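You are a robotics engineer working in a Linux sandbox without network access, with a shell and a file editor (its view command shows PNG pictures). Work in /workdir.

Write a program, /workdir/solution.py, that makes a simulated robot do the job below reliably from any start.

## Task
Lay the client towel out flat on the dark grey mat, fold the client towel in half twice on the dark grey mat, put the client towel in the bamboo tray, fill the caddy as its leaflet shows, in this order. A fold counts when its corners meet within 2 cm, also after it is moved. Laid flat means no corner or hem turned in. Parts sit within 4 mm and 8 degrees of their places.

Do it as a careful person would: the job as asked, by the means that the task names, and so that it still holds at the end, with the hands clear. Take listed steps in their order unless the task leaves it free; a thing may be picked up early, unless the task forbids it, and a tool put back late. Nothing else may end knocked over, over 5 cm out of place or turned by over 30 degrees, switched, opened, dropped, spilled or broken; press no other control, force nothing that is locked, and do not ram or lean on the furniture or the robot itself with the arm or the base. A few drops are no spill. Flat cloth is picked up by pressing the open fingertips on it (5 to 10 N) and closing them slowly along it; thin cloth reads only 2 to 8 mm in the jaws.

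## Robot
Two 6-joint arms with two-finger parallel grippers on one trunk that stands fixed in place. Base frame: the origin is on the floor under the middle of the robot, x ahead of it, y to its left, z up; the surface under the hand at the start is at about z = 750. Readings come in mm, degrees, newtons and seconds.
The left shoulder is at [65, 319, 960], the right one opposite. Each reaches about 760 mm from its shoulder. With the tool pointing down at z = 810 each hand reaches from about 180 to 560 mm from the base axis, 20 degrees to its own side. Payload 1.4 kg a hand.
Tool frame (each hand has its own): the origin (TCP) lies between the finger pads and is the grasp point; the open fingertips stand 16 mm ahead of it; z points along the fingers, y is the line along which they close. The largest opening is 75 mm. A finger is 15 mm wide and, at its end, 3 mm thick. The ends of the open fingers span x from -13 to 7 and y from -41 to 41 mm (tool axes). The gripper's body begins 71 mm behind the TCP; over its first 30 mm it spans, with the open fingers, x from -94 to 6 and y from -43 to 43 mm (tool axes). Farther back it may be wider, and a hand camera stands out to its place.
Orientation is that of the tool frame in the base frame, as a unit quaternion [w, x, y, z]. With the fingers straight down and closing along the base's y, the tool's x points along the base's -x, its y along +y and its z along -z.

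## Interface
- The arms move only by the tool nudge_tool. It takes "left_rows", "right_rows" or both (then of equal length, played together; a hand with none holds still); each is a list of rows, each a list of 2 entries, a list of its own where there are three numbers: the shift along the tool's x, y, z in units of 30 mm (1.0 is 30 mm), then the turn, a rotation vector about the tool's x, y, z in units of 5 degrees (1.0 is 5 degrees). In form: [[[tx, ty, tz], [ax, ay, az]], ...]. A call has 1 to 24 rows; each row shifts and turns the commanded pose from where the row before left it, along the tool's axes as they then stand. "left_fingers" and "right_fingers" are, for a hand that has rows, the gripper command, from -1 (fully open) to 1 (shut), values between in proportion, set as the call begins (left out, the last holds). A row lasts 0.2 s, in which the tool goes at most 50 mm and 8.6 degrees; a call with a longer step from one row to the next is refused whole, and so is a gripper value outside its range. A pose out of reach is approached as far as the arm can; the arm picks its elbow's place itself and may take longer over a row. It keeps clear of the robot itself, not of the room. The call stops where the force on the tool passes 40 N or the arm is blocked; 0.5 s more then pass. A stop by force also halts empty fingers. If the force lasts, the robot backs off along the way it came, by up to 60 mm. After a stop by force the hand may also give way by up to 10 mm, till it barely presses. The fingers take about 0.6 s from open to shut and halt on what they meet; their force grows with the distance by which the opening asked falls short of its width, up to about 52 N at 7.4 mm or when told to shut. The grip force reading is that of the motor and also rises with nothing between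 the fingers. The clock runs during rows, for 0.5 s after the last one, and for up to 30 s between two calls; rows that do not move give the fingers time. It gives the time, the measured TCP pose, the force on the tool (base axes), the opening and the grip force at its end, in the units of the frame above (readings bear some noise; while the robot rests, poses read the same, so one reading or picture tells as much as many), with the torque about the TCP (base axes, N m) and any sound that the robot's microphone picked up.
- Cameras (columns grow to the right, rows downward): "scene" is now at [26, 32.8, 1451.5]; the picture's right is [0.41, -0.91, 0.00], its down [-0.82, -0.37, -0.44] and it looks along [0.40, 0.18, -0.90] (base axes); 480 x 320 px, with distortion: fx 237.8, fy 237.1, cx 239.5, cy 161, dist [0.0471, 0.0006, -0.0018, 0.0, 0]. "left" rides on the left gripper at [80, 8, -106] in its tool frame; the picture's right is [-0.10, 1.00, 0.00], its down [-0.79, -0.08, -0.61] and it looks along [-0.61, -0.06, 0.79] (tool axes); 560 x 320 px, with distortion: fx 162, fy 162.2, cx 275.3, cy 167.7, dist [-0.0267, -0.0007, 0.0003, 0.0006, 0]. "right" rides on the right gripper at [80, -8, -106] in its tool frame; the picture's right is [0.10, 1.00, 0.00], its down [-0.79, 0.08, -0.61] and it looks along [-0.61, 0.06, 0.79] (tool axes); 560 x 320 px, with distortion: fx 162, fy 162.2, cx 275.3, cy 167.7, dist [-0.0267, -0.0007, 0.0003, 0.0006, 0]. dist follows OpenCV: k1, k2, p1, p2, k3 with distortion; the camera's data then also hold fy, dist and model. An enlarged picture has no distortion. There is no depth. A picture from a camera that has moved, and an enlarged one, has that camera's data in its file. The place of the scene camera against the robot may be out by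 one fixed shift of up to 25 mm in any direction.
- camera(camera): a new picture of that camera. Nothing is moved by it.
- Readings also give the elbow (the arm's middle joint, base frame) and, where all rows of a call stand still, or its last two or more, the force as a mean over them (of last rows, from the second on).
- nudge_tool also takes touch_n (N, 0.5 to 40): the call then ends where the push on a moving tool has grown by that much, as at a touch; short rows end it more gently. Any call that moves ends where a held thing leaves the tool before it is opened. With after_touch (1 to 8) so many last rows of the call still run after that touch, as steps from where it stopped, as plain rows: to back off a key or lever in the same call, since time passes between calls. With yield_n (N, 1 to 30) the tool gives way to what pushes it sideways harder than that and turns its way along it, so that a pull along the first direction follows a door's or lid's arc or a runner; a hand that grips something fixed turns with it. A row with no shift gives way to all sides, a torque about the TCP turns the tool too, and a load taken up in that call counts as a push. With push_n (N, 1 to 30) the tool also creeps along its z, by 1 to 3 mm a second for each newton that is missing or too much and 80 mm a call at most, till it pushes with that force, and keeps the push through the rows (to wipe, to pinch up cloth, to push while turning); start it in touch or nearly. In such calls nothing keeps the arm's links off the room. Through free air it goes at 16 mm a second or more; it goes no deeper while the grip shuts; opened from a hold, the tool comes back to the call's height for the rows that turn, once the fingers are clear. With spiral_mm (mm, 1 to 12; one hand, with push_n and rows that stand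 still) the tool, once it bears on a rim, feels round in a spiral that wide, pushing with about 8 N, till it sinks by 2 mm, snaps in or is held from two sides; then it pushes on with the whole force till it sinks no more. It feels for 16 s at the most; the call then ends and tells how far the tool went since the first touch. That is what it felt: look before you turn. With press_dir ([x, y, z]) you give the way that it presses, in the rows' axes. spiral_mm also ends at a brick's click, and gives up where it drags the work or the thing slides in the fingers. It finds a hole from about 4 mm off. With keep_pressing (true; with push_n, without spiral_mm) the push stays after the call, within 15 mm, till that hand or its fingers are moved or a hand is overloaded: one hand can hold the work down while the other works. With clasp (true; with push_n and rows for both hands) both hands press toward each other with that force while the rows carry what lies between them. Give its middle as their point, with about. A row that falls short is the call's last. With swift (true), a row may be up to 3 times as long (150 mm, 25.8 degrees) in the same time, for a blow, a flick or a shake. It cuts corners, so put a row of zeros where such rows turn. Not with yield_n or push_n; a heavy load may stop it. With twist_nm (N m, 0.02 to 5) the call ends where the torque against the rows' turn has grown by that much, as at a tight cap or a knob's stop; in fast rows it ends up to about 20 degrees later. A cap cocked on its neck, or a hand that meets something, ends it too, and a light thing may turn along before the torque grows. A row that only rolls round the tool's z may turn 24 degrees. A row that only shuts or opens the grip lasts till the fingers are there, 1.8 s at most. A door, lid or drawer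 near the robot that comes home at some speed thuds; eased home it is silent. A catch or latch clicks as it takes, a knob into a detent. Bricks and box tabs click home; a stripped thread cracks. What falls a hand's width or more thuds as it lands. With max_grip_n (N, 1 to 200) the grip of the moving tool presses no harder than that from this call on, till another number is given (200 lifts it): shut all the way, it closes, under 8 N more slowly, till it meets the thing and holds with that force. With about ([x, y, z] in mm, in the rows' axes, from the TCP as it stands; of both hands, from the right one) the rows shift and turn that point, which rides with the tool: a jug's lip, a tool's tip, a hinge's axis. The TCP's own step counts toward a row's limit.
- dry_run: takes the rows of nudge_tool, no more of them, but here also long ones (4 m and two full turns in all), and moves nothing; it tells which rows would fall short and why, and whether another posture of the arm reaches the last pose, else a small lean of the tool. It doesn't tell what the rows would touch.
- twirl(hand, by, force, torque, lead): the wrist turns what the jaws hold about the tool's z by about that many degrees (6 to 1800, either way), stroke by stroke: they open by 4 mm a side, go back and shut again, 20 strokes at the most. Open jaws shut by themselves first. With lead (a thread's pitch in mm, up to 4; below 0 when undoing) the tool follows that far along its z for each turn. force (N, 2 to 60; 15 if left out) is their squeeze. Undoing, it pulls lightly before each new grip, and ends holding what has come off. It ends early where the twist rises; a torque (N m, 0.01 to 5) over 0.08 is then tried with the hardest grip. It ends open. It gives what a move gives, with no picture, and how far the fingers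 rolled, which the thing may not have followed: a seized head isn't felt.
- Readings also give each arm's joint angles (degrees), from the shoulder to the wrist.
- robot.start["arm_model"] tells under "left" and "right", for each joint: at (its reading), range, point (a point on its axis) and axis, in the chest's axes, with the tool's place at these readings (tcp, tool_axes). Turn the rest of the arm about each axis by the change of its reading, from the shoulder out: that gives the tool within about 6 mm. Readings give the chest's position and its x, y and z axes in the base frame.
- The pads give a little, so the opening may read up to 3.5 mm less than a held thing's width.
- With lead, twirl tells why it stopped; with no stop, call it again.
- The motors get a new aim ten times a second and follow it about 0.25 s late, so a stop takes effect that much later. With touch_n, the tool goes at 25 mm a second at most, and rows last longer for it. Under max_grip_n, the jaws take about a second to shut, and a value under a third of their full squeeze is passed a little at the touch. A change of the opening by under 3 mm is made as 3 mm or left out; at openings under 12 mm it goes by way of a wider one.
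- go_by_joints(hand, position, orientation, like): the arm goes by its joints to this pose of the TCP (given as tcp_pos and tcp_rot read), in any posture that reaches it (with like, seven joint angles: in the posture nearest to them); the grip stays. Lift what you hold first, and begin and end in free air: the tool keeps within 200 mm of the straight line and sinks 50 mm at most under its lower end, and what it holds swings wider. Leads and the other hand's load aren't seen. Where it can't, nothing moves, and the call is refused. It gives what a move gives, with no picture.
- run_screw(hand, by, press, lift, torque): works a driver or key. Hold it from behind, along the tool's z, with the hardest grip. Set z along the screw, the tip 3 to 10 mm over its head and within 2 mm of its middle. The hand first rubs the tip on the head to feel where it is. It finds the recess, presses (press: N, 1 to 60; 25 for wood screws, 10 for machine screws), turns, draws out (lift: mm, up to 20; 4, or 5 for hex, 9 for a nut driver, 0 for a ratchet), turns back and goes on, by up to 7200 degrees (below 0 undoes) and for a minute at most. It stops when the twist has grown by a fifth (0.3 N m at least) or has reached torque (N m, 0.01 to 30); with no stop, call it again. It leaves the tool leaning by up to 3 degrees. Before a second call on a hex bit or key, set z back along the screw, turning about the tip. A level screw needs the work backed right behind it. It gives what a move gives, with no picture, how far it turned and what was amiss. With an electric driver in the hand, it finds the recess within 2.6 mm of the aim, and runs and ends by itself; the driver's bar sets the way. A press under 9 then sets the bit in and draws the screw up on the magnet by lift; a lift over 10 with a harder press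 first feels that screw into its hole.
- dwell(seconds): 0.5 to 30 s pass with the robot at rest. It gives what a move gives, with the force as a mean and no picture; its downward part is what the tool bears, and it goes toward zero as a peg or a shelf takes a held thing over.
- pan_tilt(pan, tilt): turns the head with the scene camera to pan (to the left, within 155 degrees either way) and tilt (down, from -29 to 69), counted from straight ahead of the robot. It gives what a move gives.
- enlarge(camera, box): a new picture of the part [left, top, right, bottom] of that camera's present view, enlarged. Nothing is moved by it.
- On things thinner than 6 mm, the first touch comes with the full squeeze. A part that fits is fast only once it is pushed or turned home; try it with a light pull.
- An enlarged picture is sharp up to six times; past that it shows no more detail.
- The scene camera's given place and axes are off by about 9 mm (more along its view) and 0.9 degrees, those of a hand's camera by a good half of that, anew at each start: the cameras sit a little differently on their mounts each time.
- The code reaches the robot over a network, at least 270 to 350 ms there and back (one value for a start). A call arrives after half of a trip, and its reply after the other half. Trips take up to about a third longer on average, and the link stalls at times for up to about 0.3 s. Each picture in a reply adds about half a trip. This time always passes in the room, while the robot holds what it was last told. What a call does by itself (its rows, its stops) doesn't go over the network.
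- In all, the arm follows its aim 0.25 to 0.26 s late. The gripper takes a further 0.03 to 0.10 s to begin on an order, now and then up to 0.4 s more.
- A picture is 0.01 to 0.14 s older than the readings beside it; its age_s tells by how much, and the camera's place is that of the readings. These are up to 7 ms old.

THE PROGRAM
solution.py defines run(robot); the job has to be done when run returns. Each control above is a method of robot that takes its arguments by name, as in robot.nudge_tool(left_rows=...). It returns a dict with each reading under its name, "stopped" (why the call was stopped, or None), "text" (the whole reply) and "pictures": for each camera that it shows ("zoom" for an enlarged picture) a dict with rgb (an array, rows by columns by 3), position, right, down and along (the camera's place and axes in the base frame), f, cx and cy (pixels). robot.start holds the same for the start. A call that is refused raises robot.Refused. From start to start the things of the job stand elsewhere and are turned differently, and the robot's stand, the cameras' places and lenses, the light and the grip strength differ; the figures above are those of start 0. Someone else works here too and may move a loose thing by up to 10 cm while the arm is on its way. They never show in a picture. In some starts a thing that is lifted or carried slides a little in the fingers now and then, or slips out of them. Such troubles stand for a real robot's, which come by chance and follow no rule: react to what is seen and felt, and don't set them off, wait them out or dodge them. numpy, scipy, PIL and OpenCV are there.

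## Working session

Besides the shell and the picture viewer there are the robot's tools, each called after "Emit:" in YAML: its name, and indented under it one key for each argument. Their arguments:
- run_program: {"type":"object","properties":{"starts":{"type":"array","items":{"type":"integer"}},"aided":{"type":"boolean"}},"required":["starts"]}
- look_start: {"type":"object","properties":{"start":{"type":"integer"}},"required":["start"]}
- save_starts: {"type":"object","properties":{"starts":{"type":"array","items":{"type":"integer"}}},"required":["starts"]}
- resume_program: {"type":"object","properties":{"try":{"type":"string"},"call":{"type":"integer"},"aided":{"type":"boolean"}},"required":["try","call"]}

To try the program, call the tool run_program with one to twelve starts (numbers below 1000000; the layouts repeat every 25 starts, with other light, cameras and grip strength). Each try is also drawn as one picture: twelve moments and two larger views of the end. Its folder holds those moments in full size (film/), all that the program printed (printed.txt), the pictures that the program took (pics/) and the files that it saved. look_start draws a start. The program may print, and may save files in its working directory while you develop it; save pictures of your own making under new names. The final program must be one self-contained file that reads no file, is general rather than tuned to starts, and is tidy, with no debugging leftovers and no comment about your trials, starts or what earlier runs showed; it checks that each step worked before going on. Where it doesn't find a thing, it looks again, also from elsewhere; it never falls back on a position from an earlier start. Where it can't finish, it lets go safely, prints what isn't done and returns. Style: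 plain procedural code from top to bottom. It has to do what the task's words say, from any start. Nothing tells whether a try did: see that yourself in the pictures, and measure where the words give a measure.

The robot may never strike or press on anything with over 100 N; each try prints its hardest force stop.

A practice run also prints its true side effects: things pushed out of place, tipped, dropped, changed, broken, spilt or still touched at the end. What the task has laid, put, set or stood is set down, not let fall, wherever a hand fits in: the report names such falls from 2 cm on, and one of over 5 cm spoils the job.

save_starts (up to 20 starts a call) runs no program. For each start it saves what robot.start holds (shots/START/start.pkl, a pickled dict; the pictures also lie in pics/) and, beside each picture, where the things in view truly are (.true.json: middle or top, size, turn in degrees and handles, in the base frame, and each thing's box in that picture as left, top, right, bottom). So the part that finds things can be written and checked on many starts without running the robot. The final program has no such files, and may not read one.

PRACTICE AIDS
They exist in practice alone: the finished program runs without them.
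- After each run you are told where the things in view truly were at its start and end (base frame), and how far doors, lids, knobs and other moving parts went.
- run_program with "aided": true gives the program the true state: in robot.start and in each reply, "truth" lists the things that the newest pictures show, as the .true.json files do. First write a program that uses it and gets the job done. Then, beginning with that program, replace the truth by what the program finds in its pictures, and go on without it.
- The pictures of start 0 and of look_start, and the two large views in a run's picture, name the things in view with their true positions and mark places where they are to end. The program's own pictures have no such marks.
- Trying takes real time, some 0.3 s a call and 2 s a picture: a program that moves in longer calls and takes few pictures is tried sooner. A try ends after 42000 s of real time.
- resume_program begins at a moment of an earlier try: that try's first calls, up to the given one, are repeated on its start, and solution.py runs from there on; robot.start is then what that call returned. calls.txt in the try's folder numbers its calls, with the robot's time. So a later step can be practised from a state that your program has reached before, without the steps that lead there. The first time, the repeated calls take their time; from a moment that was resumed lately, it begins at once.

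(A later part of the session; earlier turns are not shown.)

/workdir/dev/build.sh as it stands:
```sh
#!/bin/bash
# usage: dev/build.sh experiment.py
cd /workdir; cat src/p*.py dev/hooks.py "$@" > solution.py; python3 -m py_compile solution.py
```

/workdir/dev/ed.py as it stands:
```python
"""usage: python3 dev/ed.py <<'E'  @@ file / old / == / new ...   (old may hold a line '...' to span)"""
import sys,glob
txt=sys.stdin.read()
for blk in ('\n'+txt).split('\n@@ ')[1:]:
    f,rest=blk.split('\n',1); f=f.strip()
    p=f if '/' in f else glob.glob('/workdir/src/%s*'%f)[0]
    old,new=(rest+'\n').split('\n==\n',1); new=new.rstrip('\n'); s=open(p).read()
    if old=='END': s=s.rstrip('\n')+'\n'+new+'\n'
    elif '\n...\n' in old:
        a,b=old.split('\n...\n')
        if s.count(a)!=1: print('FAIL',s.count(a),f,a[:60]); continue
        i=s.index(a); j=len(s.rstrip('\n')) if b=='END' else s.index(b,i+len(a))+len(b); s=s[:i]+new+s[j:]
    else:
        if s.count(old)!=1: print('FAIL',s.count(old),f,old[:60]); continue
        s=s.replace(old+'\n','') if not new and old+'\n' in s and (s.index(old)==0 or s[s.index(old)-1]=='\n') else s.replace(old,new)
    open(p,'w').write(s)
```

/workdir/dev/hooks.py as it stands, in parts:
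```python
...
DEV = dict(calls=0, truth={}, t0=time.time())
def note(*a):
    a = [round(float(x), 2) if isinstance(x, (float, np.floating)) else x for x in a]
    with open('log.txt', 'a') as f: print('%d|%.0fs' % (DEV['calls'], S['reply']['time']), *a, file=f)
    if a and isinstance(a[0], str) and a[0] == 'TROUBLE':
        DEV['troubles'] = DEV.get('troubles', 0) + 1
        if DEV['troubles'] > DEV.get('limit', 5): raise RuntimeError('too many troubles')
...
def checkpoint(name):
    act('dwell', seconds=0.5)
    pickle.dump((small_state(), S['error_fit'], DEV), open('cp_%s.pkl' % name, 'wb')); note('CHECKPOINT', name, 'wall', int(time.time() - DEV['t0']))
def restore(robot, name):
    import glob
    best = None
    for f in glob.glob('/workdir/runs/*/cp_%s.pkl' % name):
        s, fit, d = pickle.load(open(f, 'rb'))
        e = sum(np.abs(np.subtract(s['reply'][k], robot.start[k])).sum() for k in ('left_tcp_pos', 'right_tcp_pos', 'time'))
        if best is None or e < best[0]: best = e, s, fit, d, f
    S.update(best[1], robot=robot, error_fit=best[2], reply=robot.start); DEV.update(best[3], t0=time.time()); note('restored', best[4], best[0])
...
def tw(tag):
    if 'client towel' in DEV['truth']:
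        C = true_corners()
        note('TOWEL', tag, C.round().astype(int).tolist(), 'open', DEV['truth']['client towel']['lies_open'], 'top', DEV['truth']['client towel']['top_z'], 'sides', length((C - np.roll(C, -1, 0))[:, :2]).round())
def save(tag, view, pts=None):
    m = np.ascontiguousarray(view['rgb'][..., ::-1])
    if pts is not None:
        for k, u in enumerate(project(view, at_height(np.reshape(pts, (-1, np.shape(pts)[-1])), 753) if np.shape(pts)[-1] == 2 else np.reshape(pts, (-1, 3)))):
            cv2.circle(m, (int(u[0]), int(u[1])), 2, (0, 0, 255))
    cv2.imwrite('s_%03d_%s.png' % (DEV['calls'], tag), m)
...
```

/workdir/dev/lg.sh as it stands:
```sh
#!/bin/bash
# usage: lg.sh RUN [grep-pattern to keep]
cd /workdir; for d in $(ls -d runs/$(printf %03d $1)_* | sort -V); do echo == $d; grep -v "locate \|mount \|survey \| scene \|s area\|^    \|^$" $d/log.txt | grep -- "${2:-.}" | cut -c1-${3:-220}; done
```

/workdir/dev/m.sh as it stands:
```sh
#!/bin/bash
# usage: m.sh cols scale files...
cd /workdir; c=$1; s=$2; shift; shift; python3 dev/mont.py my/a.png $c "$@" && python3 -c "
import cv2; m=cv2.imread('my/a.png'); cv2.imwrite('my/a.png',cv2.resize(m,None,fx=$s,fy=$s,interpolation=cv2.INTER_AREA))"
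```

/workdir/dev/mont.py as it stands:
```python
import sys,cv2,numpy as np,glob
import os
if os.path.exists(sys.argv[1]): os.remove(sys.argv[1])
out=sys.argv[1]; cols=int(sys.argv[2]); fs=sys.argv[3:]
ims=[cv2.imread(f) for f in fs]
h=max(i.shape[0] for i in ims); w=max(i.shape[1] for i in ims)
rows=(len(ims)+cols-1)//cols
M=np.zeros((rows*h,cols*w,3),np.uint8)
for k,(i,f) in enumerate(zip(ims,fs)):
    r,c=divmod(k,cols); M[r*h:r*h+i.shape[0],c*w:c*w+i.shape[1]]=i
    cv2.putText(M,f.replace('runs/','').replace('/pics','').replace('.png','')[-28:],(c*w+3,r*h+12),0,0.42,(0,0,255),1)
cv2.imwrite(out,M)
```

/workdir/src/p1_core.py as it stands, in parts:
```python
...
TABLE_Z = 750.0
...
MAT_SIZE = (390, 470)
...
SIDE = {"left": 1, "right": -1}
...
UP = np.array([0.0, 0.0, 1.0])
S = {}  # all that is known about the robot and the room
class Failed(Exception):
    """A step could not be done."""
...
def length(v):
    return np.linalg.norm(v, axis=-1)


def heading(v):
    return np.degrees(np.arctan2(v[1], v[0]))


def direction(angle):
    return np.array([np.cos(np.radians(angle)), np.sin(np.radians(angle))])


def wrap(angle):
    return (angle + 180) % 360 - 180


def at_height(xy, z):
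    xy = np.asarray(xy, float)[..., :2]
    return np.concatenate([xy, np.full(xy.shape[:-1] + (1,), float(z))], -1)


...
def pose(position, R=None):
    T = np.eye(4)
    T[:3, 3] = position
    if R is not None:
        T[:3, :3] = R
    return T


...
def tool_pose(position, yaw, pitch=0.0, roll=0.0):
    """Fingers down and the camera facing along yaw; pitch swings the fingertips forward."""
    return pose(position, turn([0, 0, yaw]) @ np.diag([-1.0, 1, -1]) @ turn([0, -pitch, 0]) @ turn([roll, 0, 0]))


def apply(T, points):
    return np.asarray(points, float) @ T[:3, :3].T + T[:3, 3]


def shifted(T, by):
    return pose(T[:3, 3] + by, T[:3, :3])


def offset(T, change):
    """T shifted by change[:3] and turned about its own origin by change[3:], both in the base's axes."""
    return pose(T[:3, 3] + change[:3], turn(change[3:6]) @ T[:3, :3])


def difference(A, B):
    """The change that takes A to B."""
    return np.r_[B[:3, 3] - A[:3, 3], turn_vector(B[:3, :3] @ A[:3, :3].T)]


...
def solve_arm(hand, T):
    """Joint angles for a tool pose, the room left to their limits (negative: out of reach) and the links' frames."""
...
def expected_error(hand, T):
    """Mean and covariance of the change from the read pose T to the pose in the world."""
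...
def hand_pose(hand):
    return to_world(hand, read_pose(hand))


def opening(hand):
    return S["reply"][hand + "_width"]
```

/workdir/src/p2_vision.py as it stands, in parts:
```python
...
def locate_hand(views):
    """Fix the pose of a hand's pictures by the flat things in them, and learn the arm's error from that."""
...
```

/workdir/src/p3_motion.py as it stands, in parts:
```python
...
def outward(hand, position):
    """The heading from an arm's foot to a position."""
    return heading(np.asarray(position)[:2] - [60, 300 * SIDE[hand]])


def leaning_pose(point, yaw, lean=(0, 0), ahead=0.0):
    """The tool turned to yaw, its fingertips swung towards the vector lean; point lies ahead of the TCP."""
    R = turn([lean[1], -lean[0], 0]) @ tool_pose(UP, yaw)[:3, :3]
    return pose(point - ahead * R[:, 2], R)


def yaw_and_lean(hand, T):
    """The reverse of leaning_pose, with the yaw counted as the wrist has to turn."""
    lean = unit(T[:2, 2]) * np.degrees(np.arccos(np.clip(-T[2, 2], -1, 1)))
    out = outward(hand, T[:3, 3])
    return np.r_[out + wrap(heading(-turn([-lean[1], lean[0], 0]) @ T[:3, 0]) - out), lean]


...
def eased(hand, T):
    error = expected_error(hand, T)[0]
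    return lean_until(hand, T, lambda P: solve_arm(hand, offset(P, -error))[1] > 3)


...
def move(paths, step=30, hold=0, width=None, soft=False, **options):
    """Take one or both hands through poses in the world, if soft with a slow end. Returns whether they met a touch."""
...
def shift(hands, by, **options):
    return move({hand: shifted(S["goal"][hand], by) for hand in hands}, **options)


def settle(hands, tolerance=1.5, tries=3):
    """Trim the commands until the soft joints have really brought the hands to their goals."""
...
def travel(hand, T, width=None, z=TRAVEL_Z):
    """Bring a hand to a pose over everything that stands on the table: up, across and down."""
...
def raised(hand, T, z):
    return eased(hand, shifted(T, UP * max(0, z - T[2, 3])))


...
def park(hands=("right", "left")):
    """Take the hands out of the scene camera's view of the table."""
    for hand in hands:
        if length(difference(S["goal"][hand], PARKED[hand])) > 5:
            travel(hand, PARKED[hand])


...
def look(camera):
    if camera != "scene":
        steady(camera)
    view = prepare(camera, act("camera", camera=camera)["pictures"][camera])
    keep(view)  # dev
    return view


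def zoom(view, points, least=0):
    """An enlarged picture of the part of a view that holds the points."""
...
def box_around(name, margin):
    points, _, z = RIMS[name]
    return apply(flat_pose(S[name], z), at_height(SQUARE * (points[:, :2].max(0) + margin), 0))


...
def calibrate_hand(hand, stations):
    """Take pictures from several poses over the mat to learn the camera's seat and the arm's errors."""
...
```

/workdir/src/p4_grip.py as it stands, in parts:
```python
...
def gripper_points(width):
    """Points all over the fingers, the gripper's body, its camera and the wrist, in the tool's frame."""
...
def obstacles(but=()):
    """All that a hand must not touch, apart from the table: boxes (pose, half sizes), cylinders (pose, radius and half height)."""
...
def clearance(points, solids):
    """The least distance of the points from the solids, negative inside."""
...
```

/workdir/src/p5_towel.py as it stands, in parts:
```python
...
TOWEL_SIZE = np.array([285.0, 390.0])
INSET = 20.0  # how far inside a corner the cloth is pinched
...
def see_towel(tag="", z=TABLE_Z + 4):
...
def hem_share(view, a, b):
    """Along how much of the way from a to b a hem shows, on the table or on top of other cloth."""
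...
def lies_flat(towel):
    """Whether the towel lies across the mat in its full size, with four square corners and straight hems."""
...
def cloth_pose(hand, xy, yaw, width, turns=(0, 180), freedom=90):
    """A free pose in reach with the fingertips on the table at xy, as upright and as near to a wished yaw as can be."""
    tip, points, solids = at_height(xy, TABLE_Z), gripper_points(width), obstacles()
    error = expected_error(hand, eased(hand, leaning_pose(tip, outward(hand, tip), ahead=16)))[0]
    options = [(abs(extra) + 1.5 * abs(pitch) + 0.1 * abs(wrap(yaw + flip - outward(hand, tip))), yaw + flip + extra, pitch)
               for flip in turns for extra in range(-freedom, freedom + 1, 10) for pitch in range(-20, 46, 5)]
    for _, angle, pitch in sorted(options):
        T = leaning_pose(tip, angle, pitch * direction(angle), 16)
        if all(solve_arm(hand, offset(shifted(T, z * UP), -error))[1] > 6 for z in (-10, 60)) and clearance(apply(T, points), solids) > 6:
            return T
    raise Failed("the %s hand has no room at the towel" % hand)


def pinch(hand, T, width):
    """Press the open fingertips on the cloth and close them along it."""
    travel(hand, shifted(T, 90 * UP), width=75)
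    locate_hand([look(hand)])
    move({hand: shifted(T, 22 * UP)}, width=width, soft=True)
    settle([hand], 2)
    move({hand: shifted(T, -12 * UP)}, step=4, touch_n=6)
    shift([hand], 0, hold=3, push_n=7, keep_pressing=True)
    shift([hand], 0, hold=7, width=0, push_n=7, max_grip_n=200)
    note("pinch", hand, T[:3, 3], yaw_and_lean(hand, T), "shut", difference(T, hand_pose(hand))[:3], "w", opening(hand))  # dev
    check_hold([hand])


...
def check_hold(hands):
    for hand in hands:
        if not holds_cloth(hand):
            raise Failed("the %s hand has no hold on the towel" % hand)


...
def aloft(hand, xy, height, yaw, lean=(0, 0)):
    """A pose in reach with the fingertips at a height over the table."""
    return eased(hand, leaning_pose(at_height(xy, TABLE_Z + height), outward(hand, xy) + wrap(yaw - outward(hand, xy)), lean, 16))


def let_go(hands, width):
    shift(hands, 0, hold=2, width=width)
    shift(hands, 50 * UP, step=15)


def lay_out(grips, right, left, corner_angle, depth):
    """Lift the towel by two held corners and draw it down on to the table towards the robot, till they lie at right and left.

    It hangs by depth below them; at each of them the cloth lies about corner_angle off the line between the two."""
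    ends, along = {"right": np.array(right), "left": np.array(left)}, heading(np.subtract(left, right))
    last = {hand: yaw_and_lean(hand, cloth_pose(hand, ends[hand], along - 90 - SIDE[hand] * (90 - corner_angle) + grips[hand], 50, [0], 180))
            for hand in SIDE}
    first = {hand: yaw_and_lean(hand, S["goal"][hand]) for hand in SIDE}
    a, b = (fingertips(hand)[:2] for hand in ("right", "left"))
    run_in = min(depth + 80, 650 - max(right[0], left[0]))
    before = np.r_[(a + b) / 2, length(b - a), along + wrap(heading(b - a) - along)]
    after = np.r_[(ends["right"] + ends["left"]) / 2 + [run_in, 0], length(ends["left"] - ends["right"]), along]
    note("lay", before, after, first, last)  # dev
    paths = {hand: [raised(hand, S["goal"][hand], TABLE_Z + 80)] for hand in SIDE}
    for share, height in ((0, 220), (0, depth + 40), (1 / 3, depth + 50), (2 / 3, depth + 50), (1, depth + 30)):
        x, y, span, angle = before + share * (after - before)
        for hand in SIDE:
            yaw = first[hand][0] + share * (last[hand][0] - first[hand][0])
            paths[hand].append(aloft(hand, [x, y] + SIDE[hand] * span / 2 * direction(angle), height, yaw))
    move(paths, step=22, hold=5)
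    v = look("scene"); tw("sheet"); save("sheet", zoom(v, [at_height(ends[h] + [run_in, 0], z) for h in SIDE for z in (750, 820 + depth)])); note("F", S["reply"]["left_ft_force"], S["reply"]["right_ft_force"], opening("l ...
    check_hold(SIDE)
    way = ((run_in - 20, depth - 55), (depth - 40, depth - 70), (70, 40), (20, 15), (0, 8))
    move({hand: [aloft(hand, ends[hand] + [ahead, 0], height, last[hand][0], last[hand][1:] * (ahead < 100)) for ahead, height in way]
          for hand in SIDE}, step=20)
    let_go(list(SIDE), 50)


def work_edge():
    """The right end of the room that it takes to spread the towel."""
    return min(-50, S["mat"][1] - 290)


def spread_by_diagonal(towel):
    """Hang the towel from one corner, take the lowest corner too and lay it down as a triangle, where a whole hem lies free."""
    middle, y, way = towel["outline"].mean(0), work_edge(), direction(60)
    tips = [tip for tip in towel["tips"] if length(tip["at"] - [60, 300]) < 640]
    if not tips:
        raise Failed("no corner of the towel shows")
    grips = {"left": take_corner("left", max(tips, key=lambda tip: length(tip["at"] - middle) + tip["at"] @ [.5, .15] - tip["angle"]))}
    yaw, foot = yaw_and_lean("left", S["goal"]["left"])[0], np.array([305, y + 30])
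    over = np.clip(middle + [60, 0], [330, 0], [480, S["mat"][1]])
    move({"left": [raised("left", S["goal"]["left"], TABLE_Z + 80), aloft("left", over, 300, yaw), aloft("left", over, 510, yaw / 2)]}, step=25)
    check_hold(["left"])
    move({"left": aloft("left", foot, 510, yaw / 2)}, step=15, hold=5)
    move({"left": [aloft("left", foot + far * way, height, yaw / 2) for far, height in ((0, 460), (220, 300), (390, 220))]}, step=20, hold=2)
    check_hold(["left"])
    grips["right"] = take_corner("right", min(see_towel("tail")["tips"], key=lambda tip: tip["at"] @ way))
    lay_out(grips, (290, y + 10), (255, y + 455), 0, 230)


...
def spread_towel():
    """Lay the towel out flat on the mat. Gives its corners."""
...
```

Emit:
run_program:
  starts: [9]
  aided: true

```text
start 9: the program ran to its end; ended at 40 s after 25 calls; force stops 0; side effects: none; picture: runs/025_start9/film.png
truly, at the start (base frame, mm): client towel middle [300.0, 162.0, 778.0], its own corners [[223.0, 94.0, 753.0], [318.0, 191.0, 753.0], [424.0, 236.0, 753.0], [208.0, 112.0, 773.0]], 18% lying open; dark grey mat top [380.0, 150.0, 750.0], turned -90.0 degrees; bamboo tray top [333.0, -106.0, 754.0], turned -94.0 degrees; manicure caddy middle [488.0, 493.0, 770.0], turned -94.0 degrees; base coat bottle middle [348.0, 523.0, 797.0], turned 9.0 degrees; cherry polish bottle middle [383.0, 418.0, 797.0], turned -44.0 degrees; top coat bottle middle [337.0, 591.0, 797.0], turned 151.0 degrees; nail prep bottle middle [389.0, 588.0, 797.0], turned 160.0 degrees; small oil bottle middle [270.0, 578.0, 797.0], turned 111.0 degrees; hand cream tube middle [313.0, 426.0, 800.0], turned 48.0 degrees; nail dusting brush middle [241.0, 522.0, 796.0], turned 92.0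 degrees; bamboo tray middle [333.0, -106.0, 760.0], turned -94.0 degrees; caddy board middle [388.0, 501.0, 754.0], turned -94.0 degrees
truly, at the end (base frame, mm): client towel middle [300.0, 162.0, 778.0], its own corners [[223.0, 94.0, 753.0], [318.0, 191.0, 753.0], [424.0, 236.0, 753.0], [208.0, 112.0, 773.0]], 18% lying open; dark grey mat top [380.0, 150.0, 750.0], turned -90.0 degrees; bamboo tray top [333.0, -106.0, 754.0], turned -94.0 degrees; manicure caddy middle [488.0, 493.0, 770.0], turned -94.0 degrees; base coat bottle middle [348.0, 523.0, 797.0], turned 9.0 degrees; cherry polish bottle middle [383.0, 418.0, 797.0], turned -44.0 degrees; top coat bottle middle [337.0, 591.0, 797.0], turned 151.0 degrees; nail prep bottle middle [389.0, 588.0, 797.0], turned 160.0 degrees; small oil bottle middle [270.0, 578.0, 797.0], turned 111.0 degrees; hand cream tube middle [313.0, 426.0, 800.0], turned 48.0 degrees; nail dusting brush middle [241.0, 522.0, 796.0], turned 92.0 degrees; bamboo tray middle [333.0, -106.0, 760.0], turned -94.0 degrees; caddy board middle [388.0, 501.0, 754.0], turned -94.0 degrees
```

```bash
cd /workdir && cat runs/025*/log.txt | cut -c1-260
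```

```text
5|13s right -45 54 -20 right hand would fall short: row 1, 18, 19, 20, 21 (row 1: joint 4 at its end (1 is at the shoulder); short by 2.0 mm and 16.0 degrees; no clear posture reaches the last pose from here)
5|13s right -45 54 0 right hand would fall short: row 17, 18, 19, 20, 21 (row 17: the arm would meet the robot's body; short by 9.0 mm and 0.0 degrees; no clear posture reaches the last pose from here)
5|13s right -45 0 0 every row is in reach
5|13s right -45 90 0 right hand would fall short: row 15, 16, 17, 18, 19, 20, 21 (row 15: the arm would meet the robot's body; short by 5.0 mm and 0.0 degrees; no clear posture reaches the last pose from here)
5|13s right -45 135 0 right hand would fall short: row 7, 8, 9, 10, 11, 12, 13, 14, 15, 16, 17, 18, 19, 20, 21 (row 7: the arm would meet the robot's body; short by 3.0 mm and 0.0 degrees; no clear posture reaches the last pose from here)
5|13s right -45 -45 0 right hand would fall short: row 18, 19, 20, 21 (row 18: the arm would meet the robot's body; short by 7.0 mm and 0.0 degrees; no clear posture reaches the last pose from here)
7|22s left 400 -60 0 left hand would fall short: row 16, 17, 18, 19, 20, 21 (row 16: the arm would meet the robot's body; short by 5.0 mm and 0.0 degrees; no clear posture reaches the last pose from here)
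7|22s left 400 0 0 every row is in reach
7|22s left 400 90 0 left hand would fall short: row 15, 16, 17, 18, 19, 20, 21 (row 15: the arm would meet the robot's body; short by 5.0 mm and 0.0 degrees; no clear posture reaches the last pose from here)
7|22s left 400 -90 0 left hand would fall short: row 15, 16, 17, 18, 19, 20, 21 (row 15: the arm would meet the robot's body; short by 5.0 mm and 0.0 degrees; no clear posture reaches the last pose from here)
7|22s left 400 135 0 left hand would fall short: row 8, 9, 10, 11, 12, 13, 14, 15, 16, 17, 18, 19, 20, 21 (row 8: the arm would meet the robot's body; short by 9.0 mm and 0.0 degrees; no clear posture reaches the last pose from here)
7|22s left 400 0 -20 every row is in reach
9|34s left 300 -45 0 left hand would fall short: row 18, 19, 20, 21 (row 18: the arm would meet the robot's body; short by 8.0 mm and 0.0 degrees; no clear posture reaches the last pose from here)
9|34s left 300 90 0 left hand would fall short: row 15, 16, 17, 18, 19, 20, 21 (row 15: the arm would meet the robot's body; short by 5.0 mm and 0.0 degrees; no clear posture reaches the last pose from here)
9|34s left 300 -90 0 left hand would fall short: row 15, 16, 17, 18, 19, 20, 21 (row 15: the arm would meet the robot's body; short by 5.0 mm and 0.0 degrees; no clear posture reaches the last pose from here)
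```

```bash
cd /workdir && cat > dev/e10.py <<'E'
exec(open('/workdir/dev/off.py').read())
for hand,y in (('left',290),('left',440),('right',-60),('right',90)):
  for z in (1075,1000):
    for x in (215,):
      print(hand,x,y,z,[(yaw,[int(solve_arm(hand,leaning_pose(np.array([x,y,z]),yaw,(l,0),16))[1]) for l in (0,-15,15)]) for yaw in (-135,-90,-45,0,45,90,135)])
print()
for y in (-60,40,90):
  for x in (500,516):
    out=outward('right',[x,y])
    print(x,y,int(out),[(yaw,next((l for l in range(0,60,2) if solve_arm('right',leaning_pose(np.array([x,y,750]),yaw,l*direction(out),16))[1]>5),None)) for yaw in (-90,-60,-45,-20,0,45,90,110,135)])
E
python3 dev/e10.py
```

```text
left 215 290 1075 [(-135, [-19, -29, -9]), (-90, [-16, -26, -6]), (-45, [-14, -24, -5]), (0, [-14, -23, -4]), (45, [-15, -24, -5]), (90, [-16, -26, -6]), (135, [-19, -29, -9])]
left 215 290 1000 [(-135, [-3, -12, 3]), (-90, [0, -8, 7]), (-45, [1, -6, 10]), (0, [2, -6, 10]), (45, [1, -6, 9]), (90, [0, -9, 7]), (135, [-7, -12, -2])]
left 215 440 1075 [(-135, [-58, -48, -53]), (-90, [-15, -25, -12]), (-45, [-13, -23, -4]), (0, [-13, -22, -4]), (45, [-13, -22, -4]), (90, [-13, -23, -5]), (135, [-14, -24, -5])]
left 215 440 1000 [(-135, [-58, -48, -53]), (-90, [-3, -7, -12]), (-45, [3, -5, 11]), (0, [4, -4, 11]), (45, [4, -4, 12]), (90, [4, -5, 11]), (135, [2, -6, 10])]
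right 215 -60 1075 [(-135, [-47, -57, -38]), (-90, [-23, -23, -32]), (-45, [-13, -23, -5]), (0, [-15, -25, -6]), (45, [-17, -28, -8]), (90, [-16, -28, -7]), (135, [-14, -26, -5])]
right 215 -60 1000 [(-135, [-47, -57, -38]), (-90, [-23, -15, -32]), (-45, [4, -4, 12]), (0, [3, -5, 11]), (45, [2, -6, 10]), (90, [3, -6, 11]), (135, [4, -5, 11])]
right 215 90 1075 [(-135, [-36, -43, -29]), (-90, [-37, -38, -44]), (-45, [-32, -36, -28]), (0, [-42, -56, -26]), (45, [-60, -74, -43]), (90, [-60, -76, -42]), (135, [-43, -62, -26])]
right 215 90 1000 [(-135, [-36, -43, -29]), (-90, [-37, -30, -44]), (-45, [-5, -17, 3]), (0, [-16, -27, -2]), (45, [-22, -32, -12]), (90, [-22, -33, -12]), (135, [-17, -27, -2])]

500 -60 28 [(-90, None), (-60, 0), (-45, 0), (-20, 2), (0, 4), (45, 4), (90, 0), (110, 0), (135, 0)]
516 -60 27 [(-90, 10), (-60, 0), (-45, 2), (-20, 4), (0, 6), (45, 8), (90, 2), (110, 0), (135, 0)]
500 40 37 [(-90, None), (-60, 6), (-45, 8), (-20, 12), (0, 14), (45, 16), (90, 14), (110, 10), (135, 6)]
516 40 36 [(-90, None), (-60, 10), (-45, 12), (-20, 16), (0, 18), (45, 20), (90, 16), (110, 14), (135, 8)]
500 90 41 [(-90, None), (-60, 12), (-45, 16), (-20, 20), (0, 22), (45, 24), (90, 20), (110, 18), (135, 14)]
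516 90 40 [(-90, None), (-60, 16), (-45, 18), (-20, 22), (0, 24), (45, 26), (90, 24), (110, 20), (135, 16)]
```

```bash
cd /workdir && python3 dev/ed.py <<'E'
@@ p4
    solids = [("stand", pose([0, 0, 800]), [168, 420, 93]),
==
    solids = [("stand", pose([S["stand"], 0, 800]), [168, 420, 93]),
@@ p9
    calibrate_hand("right", [(300, -20, 920, 20, 0), (280, 110, 900, 20, 10), (330, 130, 900, 90, 25)])
==
    calibrate_hand("right", [(300, -20, 920, 20, 0), (280, 110, 900, 20, 10), (330, 130, 900, 90, 25)])
    S["stand"] = np.mean([expected_error(hand, tool_pose([280, 200 * side, 800], 0))[0][0] for hand, side in SIDE.items()])
@@ p5
def free_hems(towel):
...
def corners_of(outline):
==
def free_hems(towel):
    """Pairs of tips (right, left) with a long hem between them, the fullest and cleanest first."""
    found = []
    for a, b in combinations(sorted(towel["tips"], key=lambda tip: length(tip["at"] - [60, -300])), 2):
        share = length(a["at"] - b["at"]) / TOWEL_SIZE[1]
        if 0.84 < share < 1.05:
            oddness = sum(min(max(abs(tip["angle"] - 97) - 7, 0), abs(tip["angle"] - 55)) for tip in (a, b))
            found.append((hem_share(towel["view"], a["at"], b["at"]) - 3 * max(1 - share, 0) - oddness / 200, a, b))
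    return sorted(found, key=lambda hem: -hem[0])


def corners_of(outline):
@@ p5
def cloth_pose(hand, xy, yaw, width, turns=(0, 180), freedom=90):
...
def holds_cloth(hand):
==
def cloth_pose(hand, xy, yaw, freedom=90):
    """A free pose in reach with the open fingertips on the table at xy, as upright and as near to a wished yaw as can be.

    Gives how far it is from the wish, and the pose."""
    tip, points, solids, out = at_height(xy, TABLE_Z), gripper_points(70), obstacles(), outward(hand, xy)
    error = expected_error(hand, eased(hand, leaning_pose(tip, out, ahead=16)))[0]
    options = [(abs(extra) + 1.5 * abs(pitch) + 0.1 * abs(yaw + extra - out), yaw + extra, pitch)
               for extra in range(-freedom, freedom + 1, 10) for pitch in range(-20, 46, 5) if abs(yaw + extra - out) < 140]
    for cost, angle, pitch in sorted(options):
        T = leaning_pose(tip, angle, pitch * direction(angle), 16)
        if all(solve_arm(hand, offset(shifted(T, z * UP), -error))[1] > 6 for z in (-10, 60)) and clearance(apply(T, points), solids) > 6:
            return cost, T
    return np.inf, None


def plan_pinch(hand, start, yaw, end, rotation):
    """The poses in which a hand pinches the cloth at start, square to yaw, and lets it go at end after turning by about rotation."""
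    plans = []
    for wish in outward(hand, start) + wrap(yaw + np.array([0, 180]) - outward(hand, start)):
        cost, first = cloth_pose(hand, start, wish)
        if first is not None:
            more, last = (0, None) if end is None else cloth_pose(hand, end, yaw_and_lean(hand, first)[0] + rotation, 180)
            plans.append((cost + 0.7 * more, first, last))
    cost, first, last = min(plans, key=lambda plan: plan[0], default=(np.inf, None, None))
    if cost == np.inf:
        raise Failed("the %s hand has no room at the towel" % hand)
    return first, last


def pinch(hand, T, width=70):
    """Press the open fingertips on the cloth and close them along it."""
    travel(hand, shifted(T, 90 * UP), width=75)
    locate_hand([look(hand)])
    move({hand: shifted(T, 22 * UP)}, width=width, soft=True)
    settle([hand], 2)
    move({hand: shifted(T, -12 * UP)}, step=4, touch_n=6)
    a = difference(T, hand_pose(hand))[:3]  # dev
    down = (-T[2, :3]).tolist()
    shift([hand], 0, hold=3, push_n=7, press_dir=down, keep_pressing=True)
    b = difference(T, hand_pose(hand))[:3]  # dev
    shift([hand], 0, hold=7, width=0, push_n=7, press_dir=down, max_grip_n=200)
    note("pinch", hand, T[:3, 3], yaw_and_lean(hand, T), a, b, "shut", difference(T, hand_pose(hand))[:3], "w", opening(hand))  # dev
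    check_hold([hand])


def holds_cloth(hand):
@@ p5
def take_corner(hand, tip):
...
def fingertips(hand):
==
def inside(tip):
    return tip["at"] + INSET * direction(tip["inward"])


def take_hem(tips, ends, side):
    """Pinch the corners at both ends of a hem. Gives the poses in which to let them go at the ends.

    The cloth is then to lie beyond the hem (side 1) or before it (side -1)."""
    plans = {}
    for hand, other in (("right", "left"), ("left", "right")):
        along = heading(tips[other]["at"] - tips[hand]["at"])
        slant = wrap(tips[hand]["inward"] - along)
        rotation = wrap(heading(ends[other] - ends[hand]) - along) - DEV.get("k", 1) * slant * (slant * side * SIDE[hand] < 0)
        plans[hand] = plan_pinch(hand, inside(tips[hand]), tips[hand]["inward"], ends[hand], rotation)
        note("plan", hand, rotation, yaw_and_lean(hand, plans[hand][0]), yaw_and_lean(hand, plans[hand][1]))  # dev
    for hand in plans:
        pinch(hand, plans[hand][0])
    return {hand: plans[hand][1] for hand in plans}


def fingertips(hand):
@@ p5
def lay_out(grips, right, left, corner_angle, depth):
...
def put_towel_down():
==
def smooth_down(lasts):
    """Set the pinched cloth down and let it go by stroking the fingertips apart on it."""
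    move({hand: shifted(T, 12 * UP) for hand, T in lasts.items()}, step=10, soft=True)
    settle(list(lasts), 3, 2)
    move({hand: shifted(T, DEV.get("zrel", 1) * UP) for hand, T in lasts.items()}, step=5, hold=1)
    note("down", *[difference(T, hand_pose(hand))[:3] for hand, T in lasts.items()])  # dev
    let_go(list(lasts), 70)


def lay_out(lasts, depth):
    """Lift the towel till it hangs by depth from two held corners, and draw it down on to the table towards the robot."""
    first, last = ({hand: yaw_and_lean(hand, poses[hand]) for hand in SIDE} for poses in (S["goal"], lasts))
    ends = {hand: apply(lasts[hand], [0, 0, 16])[:2] for hand in SIDE}
    a, b, along = fingertips("right")[:2], fingertips("left")[:2], ends["left"] - ends["right"]
    run_in = depth + 60
    before = np.r_[(a + b) / 2, length(b - a), heading(along) + wrap(heading(b - a) - heading(along))]
    after = np.r_[ends["right"] + along / 2 + [run_in, 0], length(along), heading(along)]
    paths = {hand: [raised(hand, S["goal"][hand], TABLE_Z + 80)] for hand in SIDE}
    for share, height in ((0, 220), (0, depth + 40), (1 / 3, depth + 50), (2 / 3, depth + 50), (1, depth + 30)):
        x, y, span, angle = before + share * (after - before)
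        for hand in SIDE:
            yaw = first[hand][0] + share * (last[hand][0] - first[hand][0])
            paths[hand].append(aloft(hand, [x, y] + SIDE[hand] * span / 2 * direction(angle), height, yaw))
    move(paths, step=22, hold=5)
    v = look("scene"); tw("sheet"); save("sheet", zoom(v, [at_height(ends[h] + [run_in, 0], z) for h in SIDE for z in (750, 820 + depth)])); note("F", S["reply"]["left_ft_force"], S["reply"]["right_ft_force"], opening("left"), opening("right"))  # dev
    check_hold(SIDE)
    way = ((run_in - 20, depth - 55), (depth - 40, depth - 70), (70, 40), (20, 17))
    move({hand: [aloft(hand, ends[hand] + [ahead, 0], height, last[hand][0], last[hand][1:] * (ahead < 100)) for ahead, height in way]
          for hand in SIDE}, step=20)
    smooth_down(lasts)


def work_edge():
    """The right end of the room that it takes to spread the towel."""
    return min(-50, S["mat"][1] - 290)


def spread_by_diagonal(towel):
    """Hang the towel from one corner, take the lowest corner too and lay it down as a triangle, where a whole hem lies free."""
    middle, y, way = towel["outline"].mean(0), work_edge(), direction(60)
    tips = [tip for tip in towel["tips"] if length(tip["at"] - [60, 300]) < 640]
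    if not tips:
        raise Failed("no corner of the towel shows")
    tip = max(tips, key=lambda tip: length(tip["at"] - middle) + tip["at"] @ [.5, .15] - tip["angle"])
    first, left = plan_pinch("left", inside(tip), tip["inward"], (S["stand"] + 270, y + 455), wrap(-85 - tip["inward"]))
    pinch("left", first)
    yaw, foot = yaw_and_lean("left", first)[0], np.array([305, y + 30])
    over = np.clip(middle + [60, 0], [330, 0], [480, S["mat"][1]])
    move({"left": [raised("left", S["goal"]["left"], TABLE_Z + 80), aloft("left", over, 300, yaw), aloft("left", over, 510, yaw / 2)]}, step=25)
    check_hold(["left"])
    move({"left": aloft("left", foot, 510, yaw / 2)}, step=15, hold=5)
    move({"left": [aloft("left", foot + far * way, height, yaw / 2) for far, height in ((0, 460), (220, 300), (390, 220))]}, step=20, hold=2)
    check_hold(["left"])
    tip = min(see_towel("tail")["tips"], key=lambda tip: tip["at"] @ way)
    first, right = plan_pinch("right", inside(tip), tip["inward"], (S["stand"] + 300, y + 10), wrap(95 - tip["inward"]))
    pinch("right", first)
    lay_out({"right": right, "left": left}, 230)


def spread_by_hem(right, left):
    """Take the towel by the two ends of a long hem and lay it out across the mat."""
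    x, y = S["mat"][:2] - np.divide(MAT_SIZE, 2)
    y = np.clip(box_around("caddy", 0)[:, 1].min() - TOWEL_SIZE[1] - 15, y + 5, y + 20)
    end = np.array([x + 60, y]) + 0.7 * INSET
    span = min(length(inside(left) - inside(right)) + 20, TOWEL_SIZE[1] - INSET)
    lay_out(take_hem({"right": right, "left": left}, {"right": end, "left": end + [0, span]}, 1), TOWEL_SIZE[0])


def put_towel_down():
@@ p5
    hem_failed = False
...
            else:
==
    hem_tries = 0
    for _ in range(12):
        park()
        towel = see_towel("state")
        checkpoint("u%d" % (_ + DEV.get("u0", 0))); assert _ < DEV.get("spreads", 99) or lies_flat(towel)  # dev
        if lies_flat(towel):
            return corners_of(towel["outline"])
        hems = free_hems(towel) if towel["share"] > (0.7 if hem_tries else 0.35) and hem_tries < 4 else []
        note("hems", [(round(s, 2), a["at"].round(), b["at"].round()) for s, a, b in hems[:3]])  # dev
        hem_tries = hem_tries + 1 if hems and hems[0][0] > 0.3 else 0
        try:
            if hem_tries:
                spread_by_hem(*hems[0][1:])
            else:
@@ dev/hooks.py
def true_frame():
==
    if 'stand' not in S: S["stand"] = np.mean([expected_error(hand, tool_pose([280, 200 * side, 800], 0))[0][0] for hand, side in SIDE.items()])
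def true_frame():
E
cat > dev/x8.py <<'E'

def run(robot):
    restore(robot, 'u1'); DEV.update(limit=1, troubles=0, spreads=2, u0=10)
    try:
        spread_towel(); note('DONE')
    except Exception:
        note(traceback.format_exc()[-400:])
E
dev/build.sh dev/x8.py
```

```text
(no output)
```

Emit:
resume_program:
  try: "024_start11"
  call: 115
  aided: true

```text
start 11: the program ran to its end; ended at 422 s after 80 calls; force stops 0; side effects: towel tray was pushed out of place; picture: runs/026_start11/film.png
truly, at the start (base frame, mm): client towel middle [336.0, 267.0, 773.0], its own corners [[235.0, 224.0, 753.0], [353.0, 299.0, 753.0], [475.0, 340.0, 753.0], [238.0, 235.0, 786.0]], 25% lying open; dark grey mat top [380.0, 300.0, 750.0], turned -90.0 degrees; bamboo tray top [380.0, -50.0, 754.0], turned -101.0 degrees; manicure caddy middle [470.0, 637.0, 770.0], turned 109.0 degrees; base coat bottle middle [207.0, 730.0, 797.0], turned -1.0 degrees; cherry polish bottle middle [318.0, 572.0, 797.0], turned -24.0 degrees; top coat bottle middle [244.0, 645.0, 797.0], turned 171.0 degrees; nail prep bottle middle [287.0, 755.0, 797.0], turned 123.0 degrees; small oil bottle middle [329.0, 659.0, 797.0], turned -130.0 degrees; hand cream tube middle [268.0, 699.0, 800.0], turned 28.0 degrees; nail dusting brush middle [360.0, 739.0, 796.0], turned -169.0 degrees; bamboo tray middle [380.0, -50.0, 760.0], turned -101.0 degrees; caddy board middle [376.0, 678.0, 754.0], turned -81.0 degrees
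truly, at the end (base frame, mm): client towel middle [397.0, 272.0, 755.0], its own corners [[268.0, 86.0, 765.0], [242.0, 456.0, 754.0], [498.0, 470.0, 753.0], [483.0, 76.0, 753.0]], 85% lying open; dark grey mat top [380.0, 300.0, 750.0], turned -90.0 degrees; bamboo tray top [375.0, -228.0, 754.0], turned -104.0 degrees; manicure caddy middle [470.0, 637.0, 770.0], turned 109.0 degrees; base coat bottle middle [207.0, 730.0, 797.0], turned -1.0 degrees; cherry polish bottle middle [318.0, 572.0, 797.0], turned -24.0 degrees; top coat bottle middle [244.0, 645.0, 797.0], turned 171.0 degrees; nail prep bottle middle [287.0, 755.0, 797.0], turned 123.0 degrees; small oil bottle middle [329.0, 659.0, 797.0], turned -130.0 degrees; hand cream tube middle [268.0, 699.0, 800.0], turned 28.0 degrees; nail dusting brush middle [360.0, 739.0, 796.0], turned -169.0 degrees; bamboo tray middle [375.0, -228.0, 760.0], turned -104.0 degrees; caddy board middle [376.0, 678.0, 754.0], turned -81.0 degrees
```

Emit:
resume_program:
  try: "024_start20"
  call: 127
  aided: true

```text
start 20: the program ran to its end; ended at 445 s after 79 calls; force stops 0; side effects: towel tray was pushed out of place; picture: runs/027_start20/film.png
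truly, at the start (base frame, mm): client towel middle [380.0, 177.0, 778.0], its own corners [[292.0, 121.0, 753.0], [401.0, 203.0, 753.0], [511.0, 242.0, 753.0], [286.0, 131.0, 779.0]], 19% lying open; dark grey mat top [380.0, 250.0, 750.0], turned -90.0 degrees; bamboo tray top [347.0, -139.0, 754.0], turned -96.0 degrees; manicure caddy middle [477.0, 604.0, 770.0], turned -96.0 degrees; base coat bottle middle [240.0, 645.0, 797.0], turned -85.0 degrees; cherry polish bottle middle [379.0, 538.0, 797.0], turned 89.0 degrees; top coat bottle middle [379.0, 666.0, 797.0], turned 25.0 degrees; nail prep bottle middle [328.0, 703.0, 797.0], turned 94.0 degrees; small oil bottle middle [265.0, 553.0, 797.0], turned 9.0 degrees; hand cream tube middle [255.0, 696.0, 800.0], turned 39.0 degrees; nail dusting brush middle [311.0, 605.0, 796.0], turned 144.0 degrees; bamboo tray middle [347.0, -139.0, 760.0], turned -96.0 degrees; caddy board middle [377.0, 614.0, 754.0], turned -96.0 degrees
truly, at the end (base frame, mm): client towel middle [348.0, 220.0, 756.0], its own corners [[273.0, 35.0, 753.0], [279.0, 413.0, 771.0], [502.0, 397.0, 753.0], [422.0, 12.0, 754.0]], 74% lying open; dark grey mat top [380.0, 250.0, 750.0], turned -90.0 degrees; bamboo tray top [345.0, -220.0, 754.0], turned -96.0 degrees; manicure caddy middle [477.0, 604.0, 770.0], turned -96.0 degrees; base coat bottle middle [240.0, 645.0, 797.0], turned -85.0 degrees; cherry polish bottle middle [379.0, 538.0, 797.0], turned 89.0 degrees; top coat bottle middle [379.0, 666.0, 797.0], turned 25.0 degrees; nail prep bottle middle [328.0, 703.0, 797.0], turned 94.0 degrees; small oil bottle middle [265.0, 553.0, 797.0], turned 9.0 degrees; hand cream tube middle [255.0, 696.0, 800.0], turned 39.0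 degrees; nail dusting brush middle [311.0, 605.0, 796.0], turned 144.0 degrees; bamboo tray middle [345.0, -220.0, 760.0], turned -96.0 degrees; caddy board middle [377.0, 614.0, 754.0], turned -96.0 degrees
```

```bash
cd /workdir; ls runs | tail -3; for r in 26 27; do dev/lg.sh $r "FLAT\|hems\|TROUBLE\|TOWEL state\|pinch\|plan\|down\|CHECK\|Error" 200; done
```

```text
025_start9
026_start11
027_start20
== runs/026_start11
117|250s TOWEL state [[281, -61, 763], [479, 275, 755], [243, 423, 764], [506, 128, 753]] open 0.58 top 768.0 sides [390. 278. 395. 294.]
118|253s CHECKPOINT u10 wall 3
118|253s FLAT? [284.7 -59.9 504.2 123.3 477.8 279.  244.3 425.6] [285.9 157.9 275.7 487.2] [False, True, True, False] 39.06 112.62
118|253s hems [(0.97, array([506., 127.]), array([246., 427.])), (0.47, array([285., -60.]), array([480., 276.]))]
118|253s plan right -84.98 [ 5.  39.8  3.5] [-50.   0.   0.]
118|253s plan left -23.05 [113.   0.   0.] [90.  0.  0.]
128|274s pinch right [475.7 127.7 762.3] [ 5.  39.8  3.5] [ 1.   0.9 18.6] [-0.  -1.1 10. ] shut [7.8 7.9 5.1] w 3.8
135|290s pinch left [253.7 408.3 766. ] [113.   0.   0.] [ 0.2 -1.4  4.8] [ 0.  -1.3  3.6] shut [6.1 1.3 3.8] w 1.8
145|314s down [1.5 5.5 8.2] [-1.  -1.7  5.4]
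155|329s TOWEL state [[475, 33, 753], [515, 429, 755], [295, 453, 760], [273, 66, 765]] open 0.84 top 771.0 sides [397. 221. 387. 204.]
156|331s CHECKPOINT u11 wall 185
156|331s FLAT? [237.6  75.4 473.5  36.  517.  430.  272.5 452.2] [239.2 396.4 245.6 378.4] [True, True, True, True] 16.83 13.46
156|331s hems [(0.98, array([473.,  36.]), array([516., 431.])), (0.93, array([238.,  75.]), array([276., 454.]))]
156|331s plan right -31.59 [111.6 -11.   27.9] [80.  0.  0.]
156|331s plan left 43.94 [46.1  0.   0. ] [90.  0.  0.]
165|356s pinch right [466.   45.6 763.9] [111.6 -11.   27.9] [-0.9 -0.7  4.7] [-1.5  0.   2.8] shut [-1.8  0.1  3.1] w 4.2
175|381s pinch left [502.5 416.3 766. ] [46.1  0.   0. ] [1.5 0.6 1.8] [ 1.   0.8 -0. ] shut [0.7 0.5 0.1] w 2.5
184|402s down [0.8 1.5 8.5] [-0.5 -0.8  2.6]
194|419s TOWEL state [[271, 74, 765], [252, 444, 754], [508, 454, 753], [486, 60, 753]] open 0.85 top 778.0 sides [371. 256. 394. 215.]
195|422s CHECKPOINT u12 wall 405
195|422s FLAT? [274.1  75.2 509.4  61.3 525.1 457.3 251.5 444.7] [235.8 396.3 273.9 370.2] [False, True, True, True] 18.42 -12.52
AssertionError
== runs/027_start20
129|270s TOWEL state [[277, -52, 753], [409, 291, 753], [242, 425, 753], [499, 134, 753]] open 0.6 top 776.0 sides [367. 214. 388. 289.]
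130|273s CHECKPOINT u10 wall 3
130|273s FLAT? [275.8 -50.1 497.9 132.2 242.7 433.5 213.4 414.2] [287.3 394.9  35.1 468.5] [True, True, True, False] 34.51 48.29
130|273s hems [(0.96, array([499., 134.]), array([240., 435.])), (0.01, array([277., -51.]), array([407., 293.]))]
130|273s plan right -82.56 [12.6 39.   8.7] [-50.   -3.2   3.8]
130|273s plan left 5.08 [74.9  0.   0. ] [80.  0.  0.]
139|296s pinch right [468.9 134.3 762.3] [12.6 39.   8.7] [4.8 6.8 9.8] [6.3 8.9 6. ] shut [10.6 15.9  6.1] w 5.4
147|313s pinch left [238.2 414.8 766. ] [74.9  0.   0. ] [ 0.8 -0.2  4.2] [ 0.3 -0.6  2.8] shut [ 8.6 -2.9  3.3] w 2.7
157|337s down [ 0.2 12.9  4.5] [-3.6 -5.3  5.3]
167|352s TOWEL state [[488, 23, 754], [454, 416, 753], [289, 416, 777], [266, 31, 762]] open 0.76 top 784.0 sides [395. 165. 386. 222.]
168|355s CHECKPOINT u11 wall 243
168|355s FLAT? [236.4  37.3 488.4  24.3 455.3 415.3 267.7 410.5] [252.4 392.4 187.7 374.6] [True, True, True, False] 26.66 -22.43
168|355s hems [(0.96, array([488.,  24.]), array([453., 417.])), (0.91, array([239.,  36.]), array([295., 428.])), (0.55, array([239.,  36.]), array([247., 377.]))]
168|355s plan right -40.17 [160.2  14.1  -5.1] [100.   0.   0.]
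168|355s plan left 30.57 [59.4  0.   0. ] [90.  0.  0.]
177|381s pinch right [470.8  40.4 765.5] [160.2  14.1  -5.1] [4.1 1.  8.6] [5. 1. 6.] shut [12.1  7.7  6.2] w 6.5
185|403s pinch left [442.8 399.9 766. ] [59.4  0.   0. ] [0.4 0.2 3.9] [0.5 0.2 2.6] shut [ 7.8 -5.6  2.9] w 3.0
195|425s down [6.2 9.1 3.2] [-2.8 -3.3  5.1]
205|442s TOWEL state [[275, 18, 753], [274, 396, 771], [497, 384, 753], [424, -2, 754]] open 0.74 top 781.0 sides [378. 224. 393. 151.]
206|445s CHECKPOINT u12 wall 500
206|445s FLAT? [233.9  50.8 425.9   1.  497.3 385.3 245.5 394.4] [198.3 390.9 251.9 343.8] [False, True, True, True] 26.62 -0.19
AssertionError
```

```bash
cd /workdir && dev/m.sh 4 0.9 runs/026*/s_*sheet.png runs/026*/s_155_state.png runs/026*/s_194_state.png runs/027*/s_*sheet.png runs/027*/s_167_state.png runs/027*/s_205_state.png
```

```text
(no output)
```

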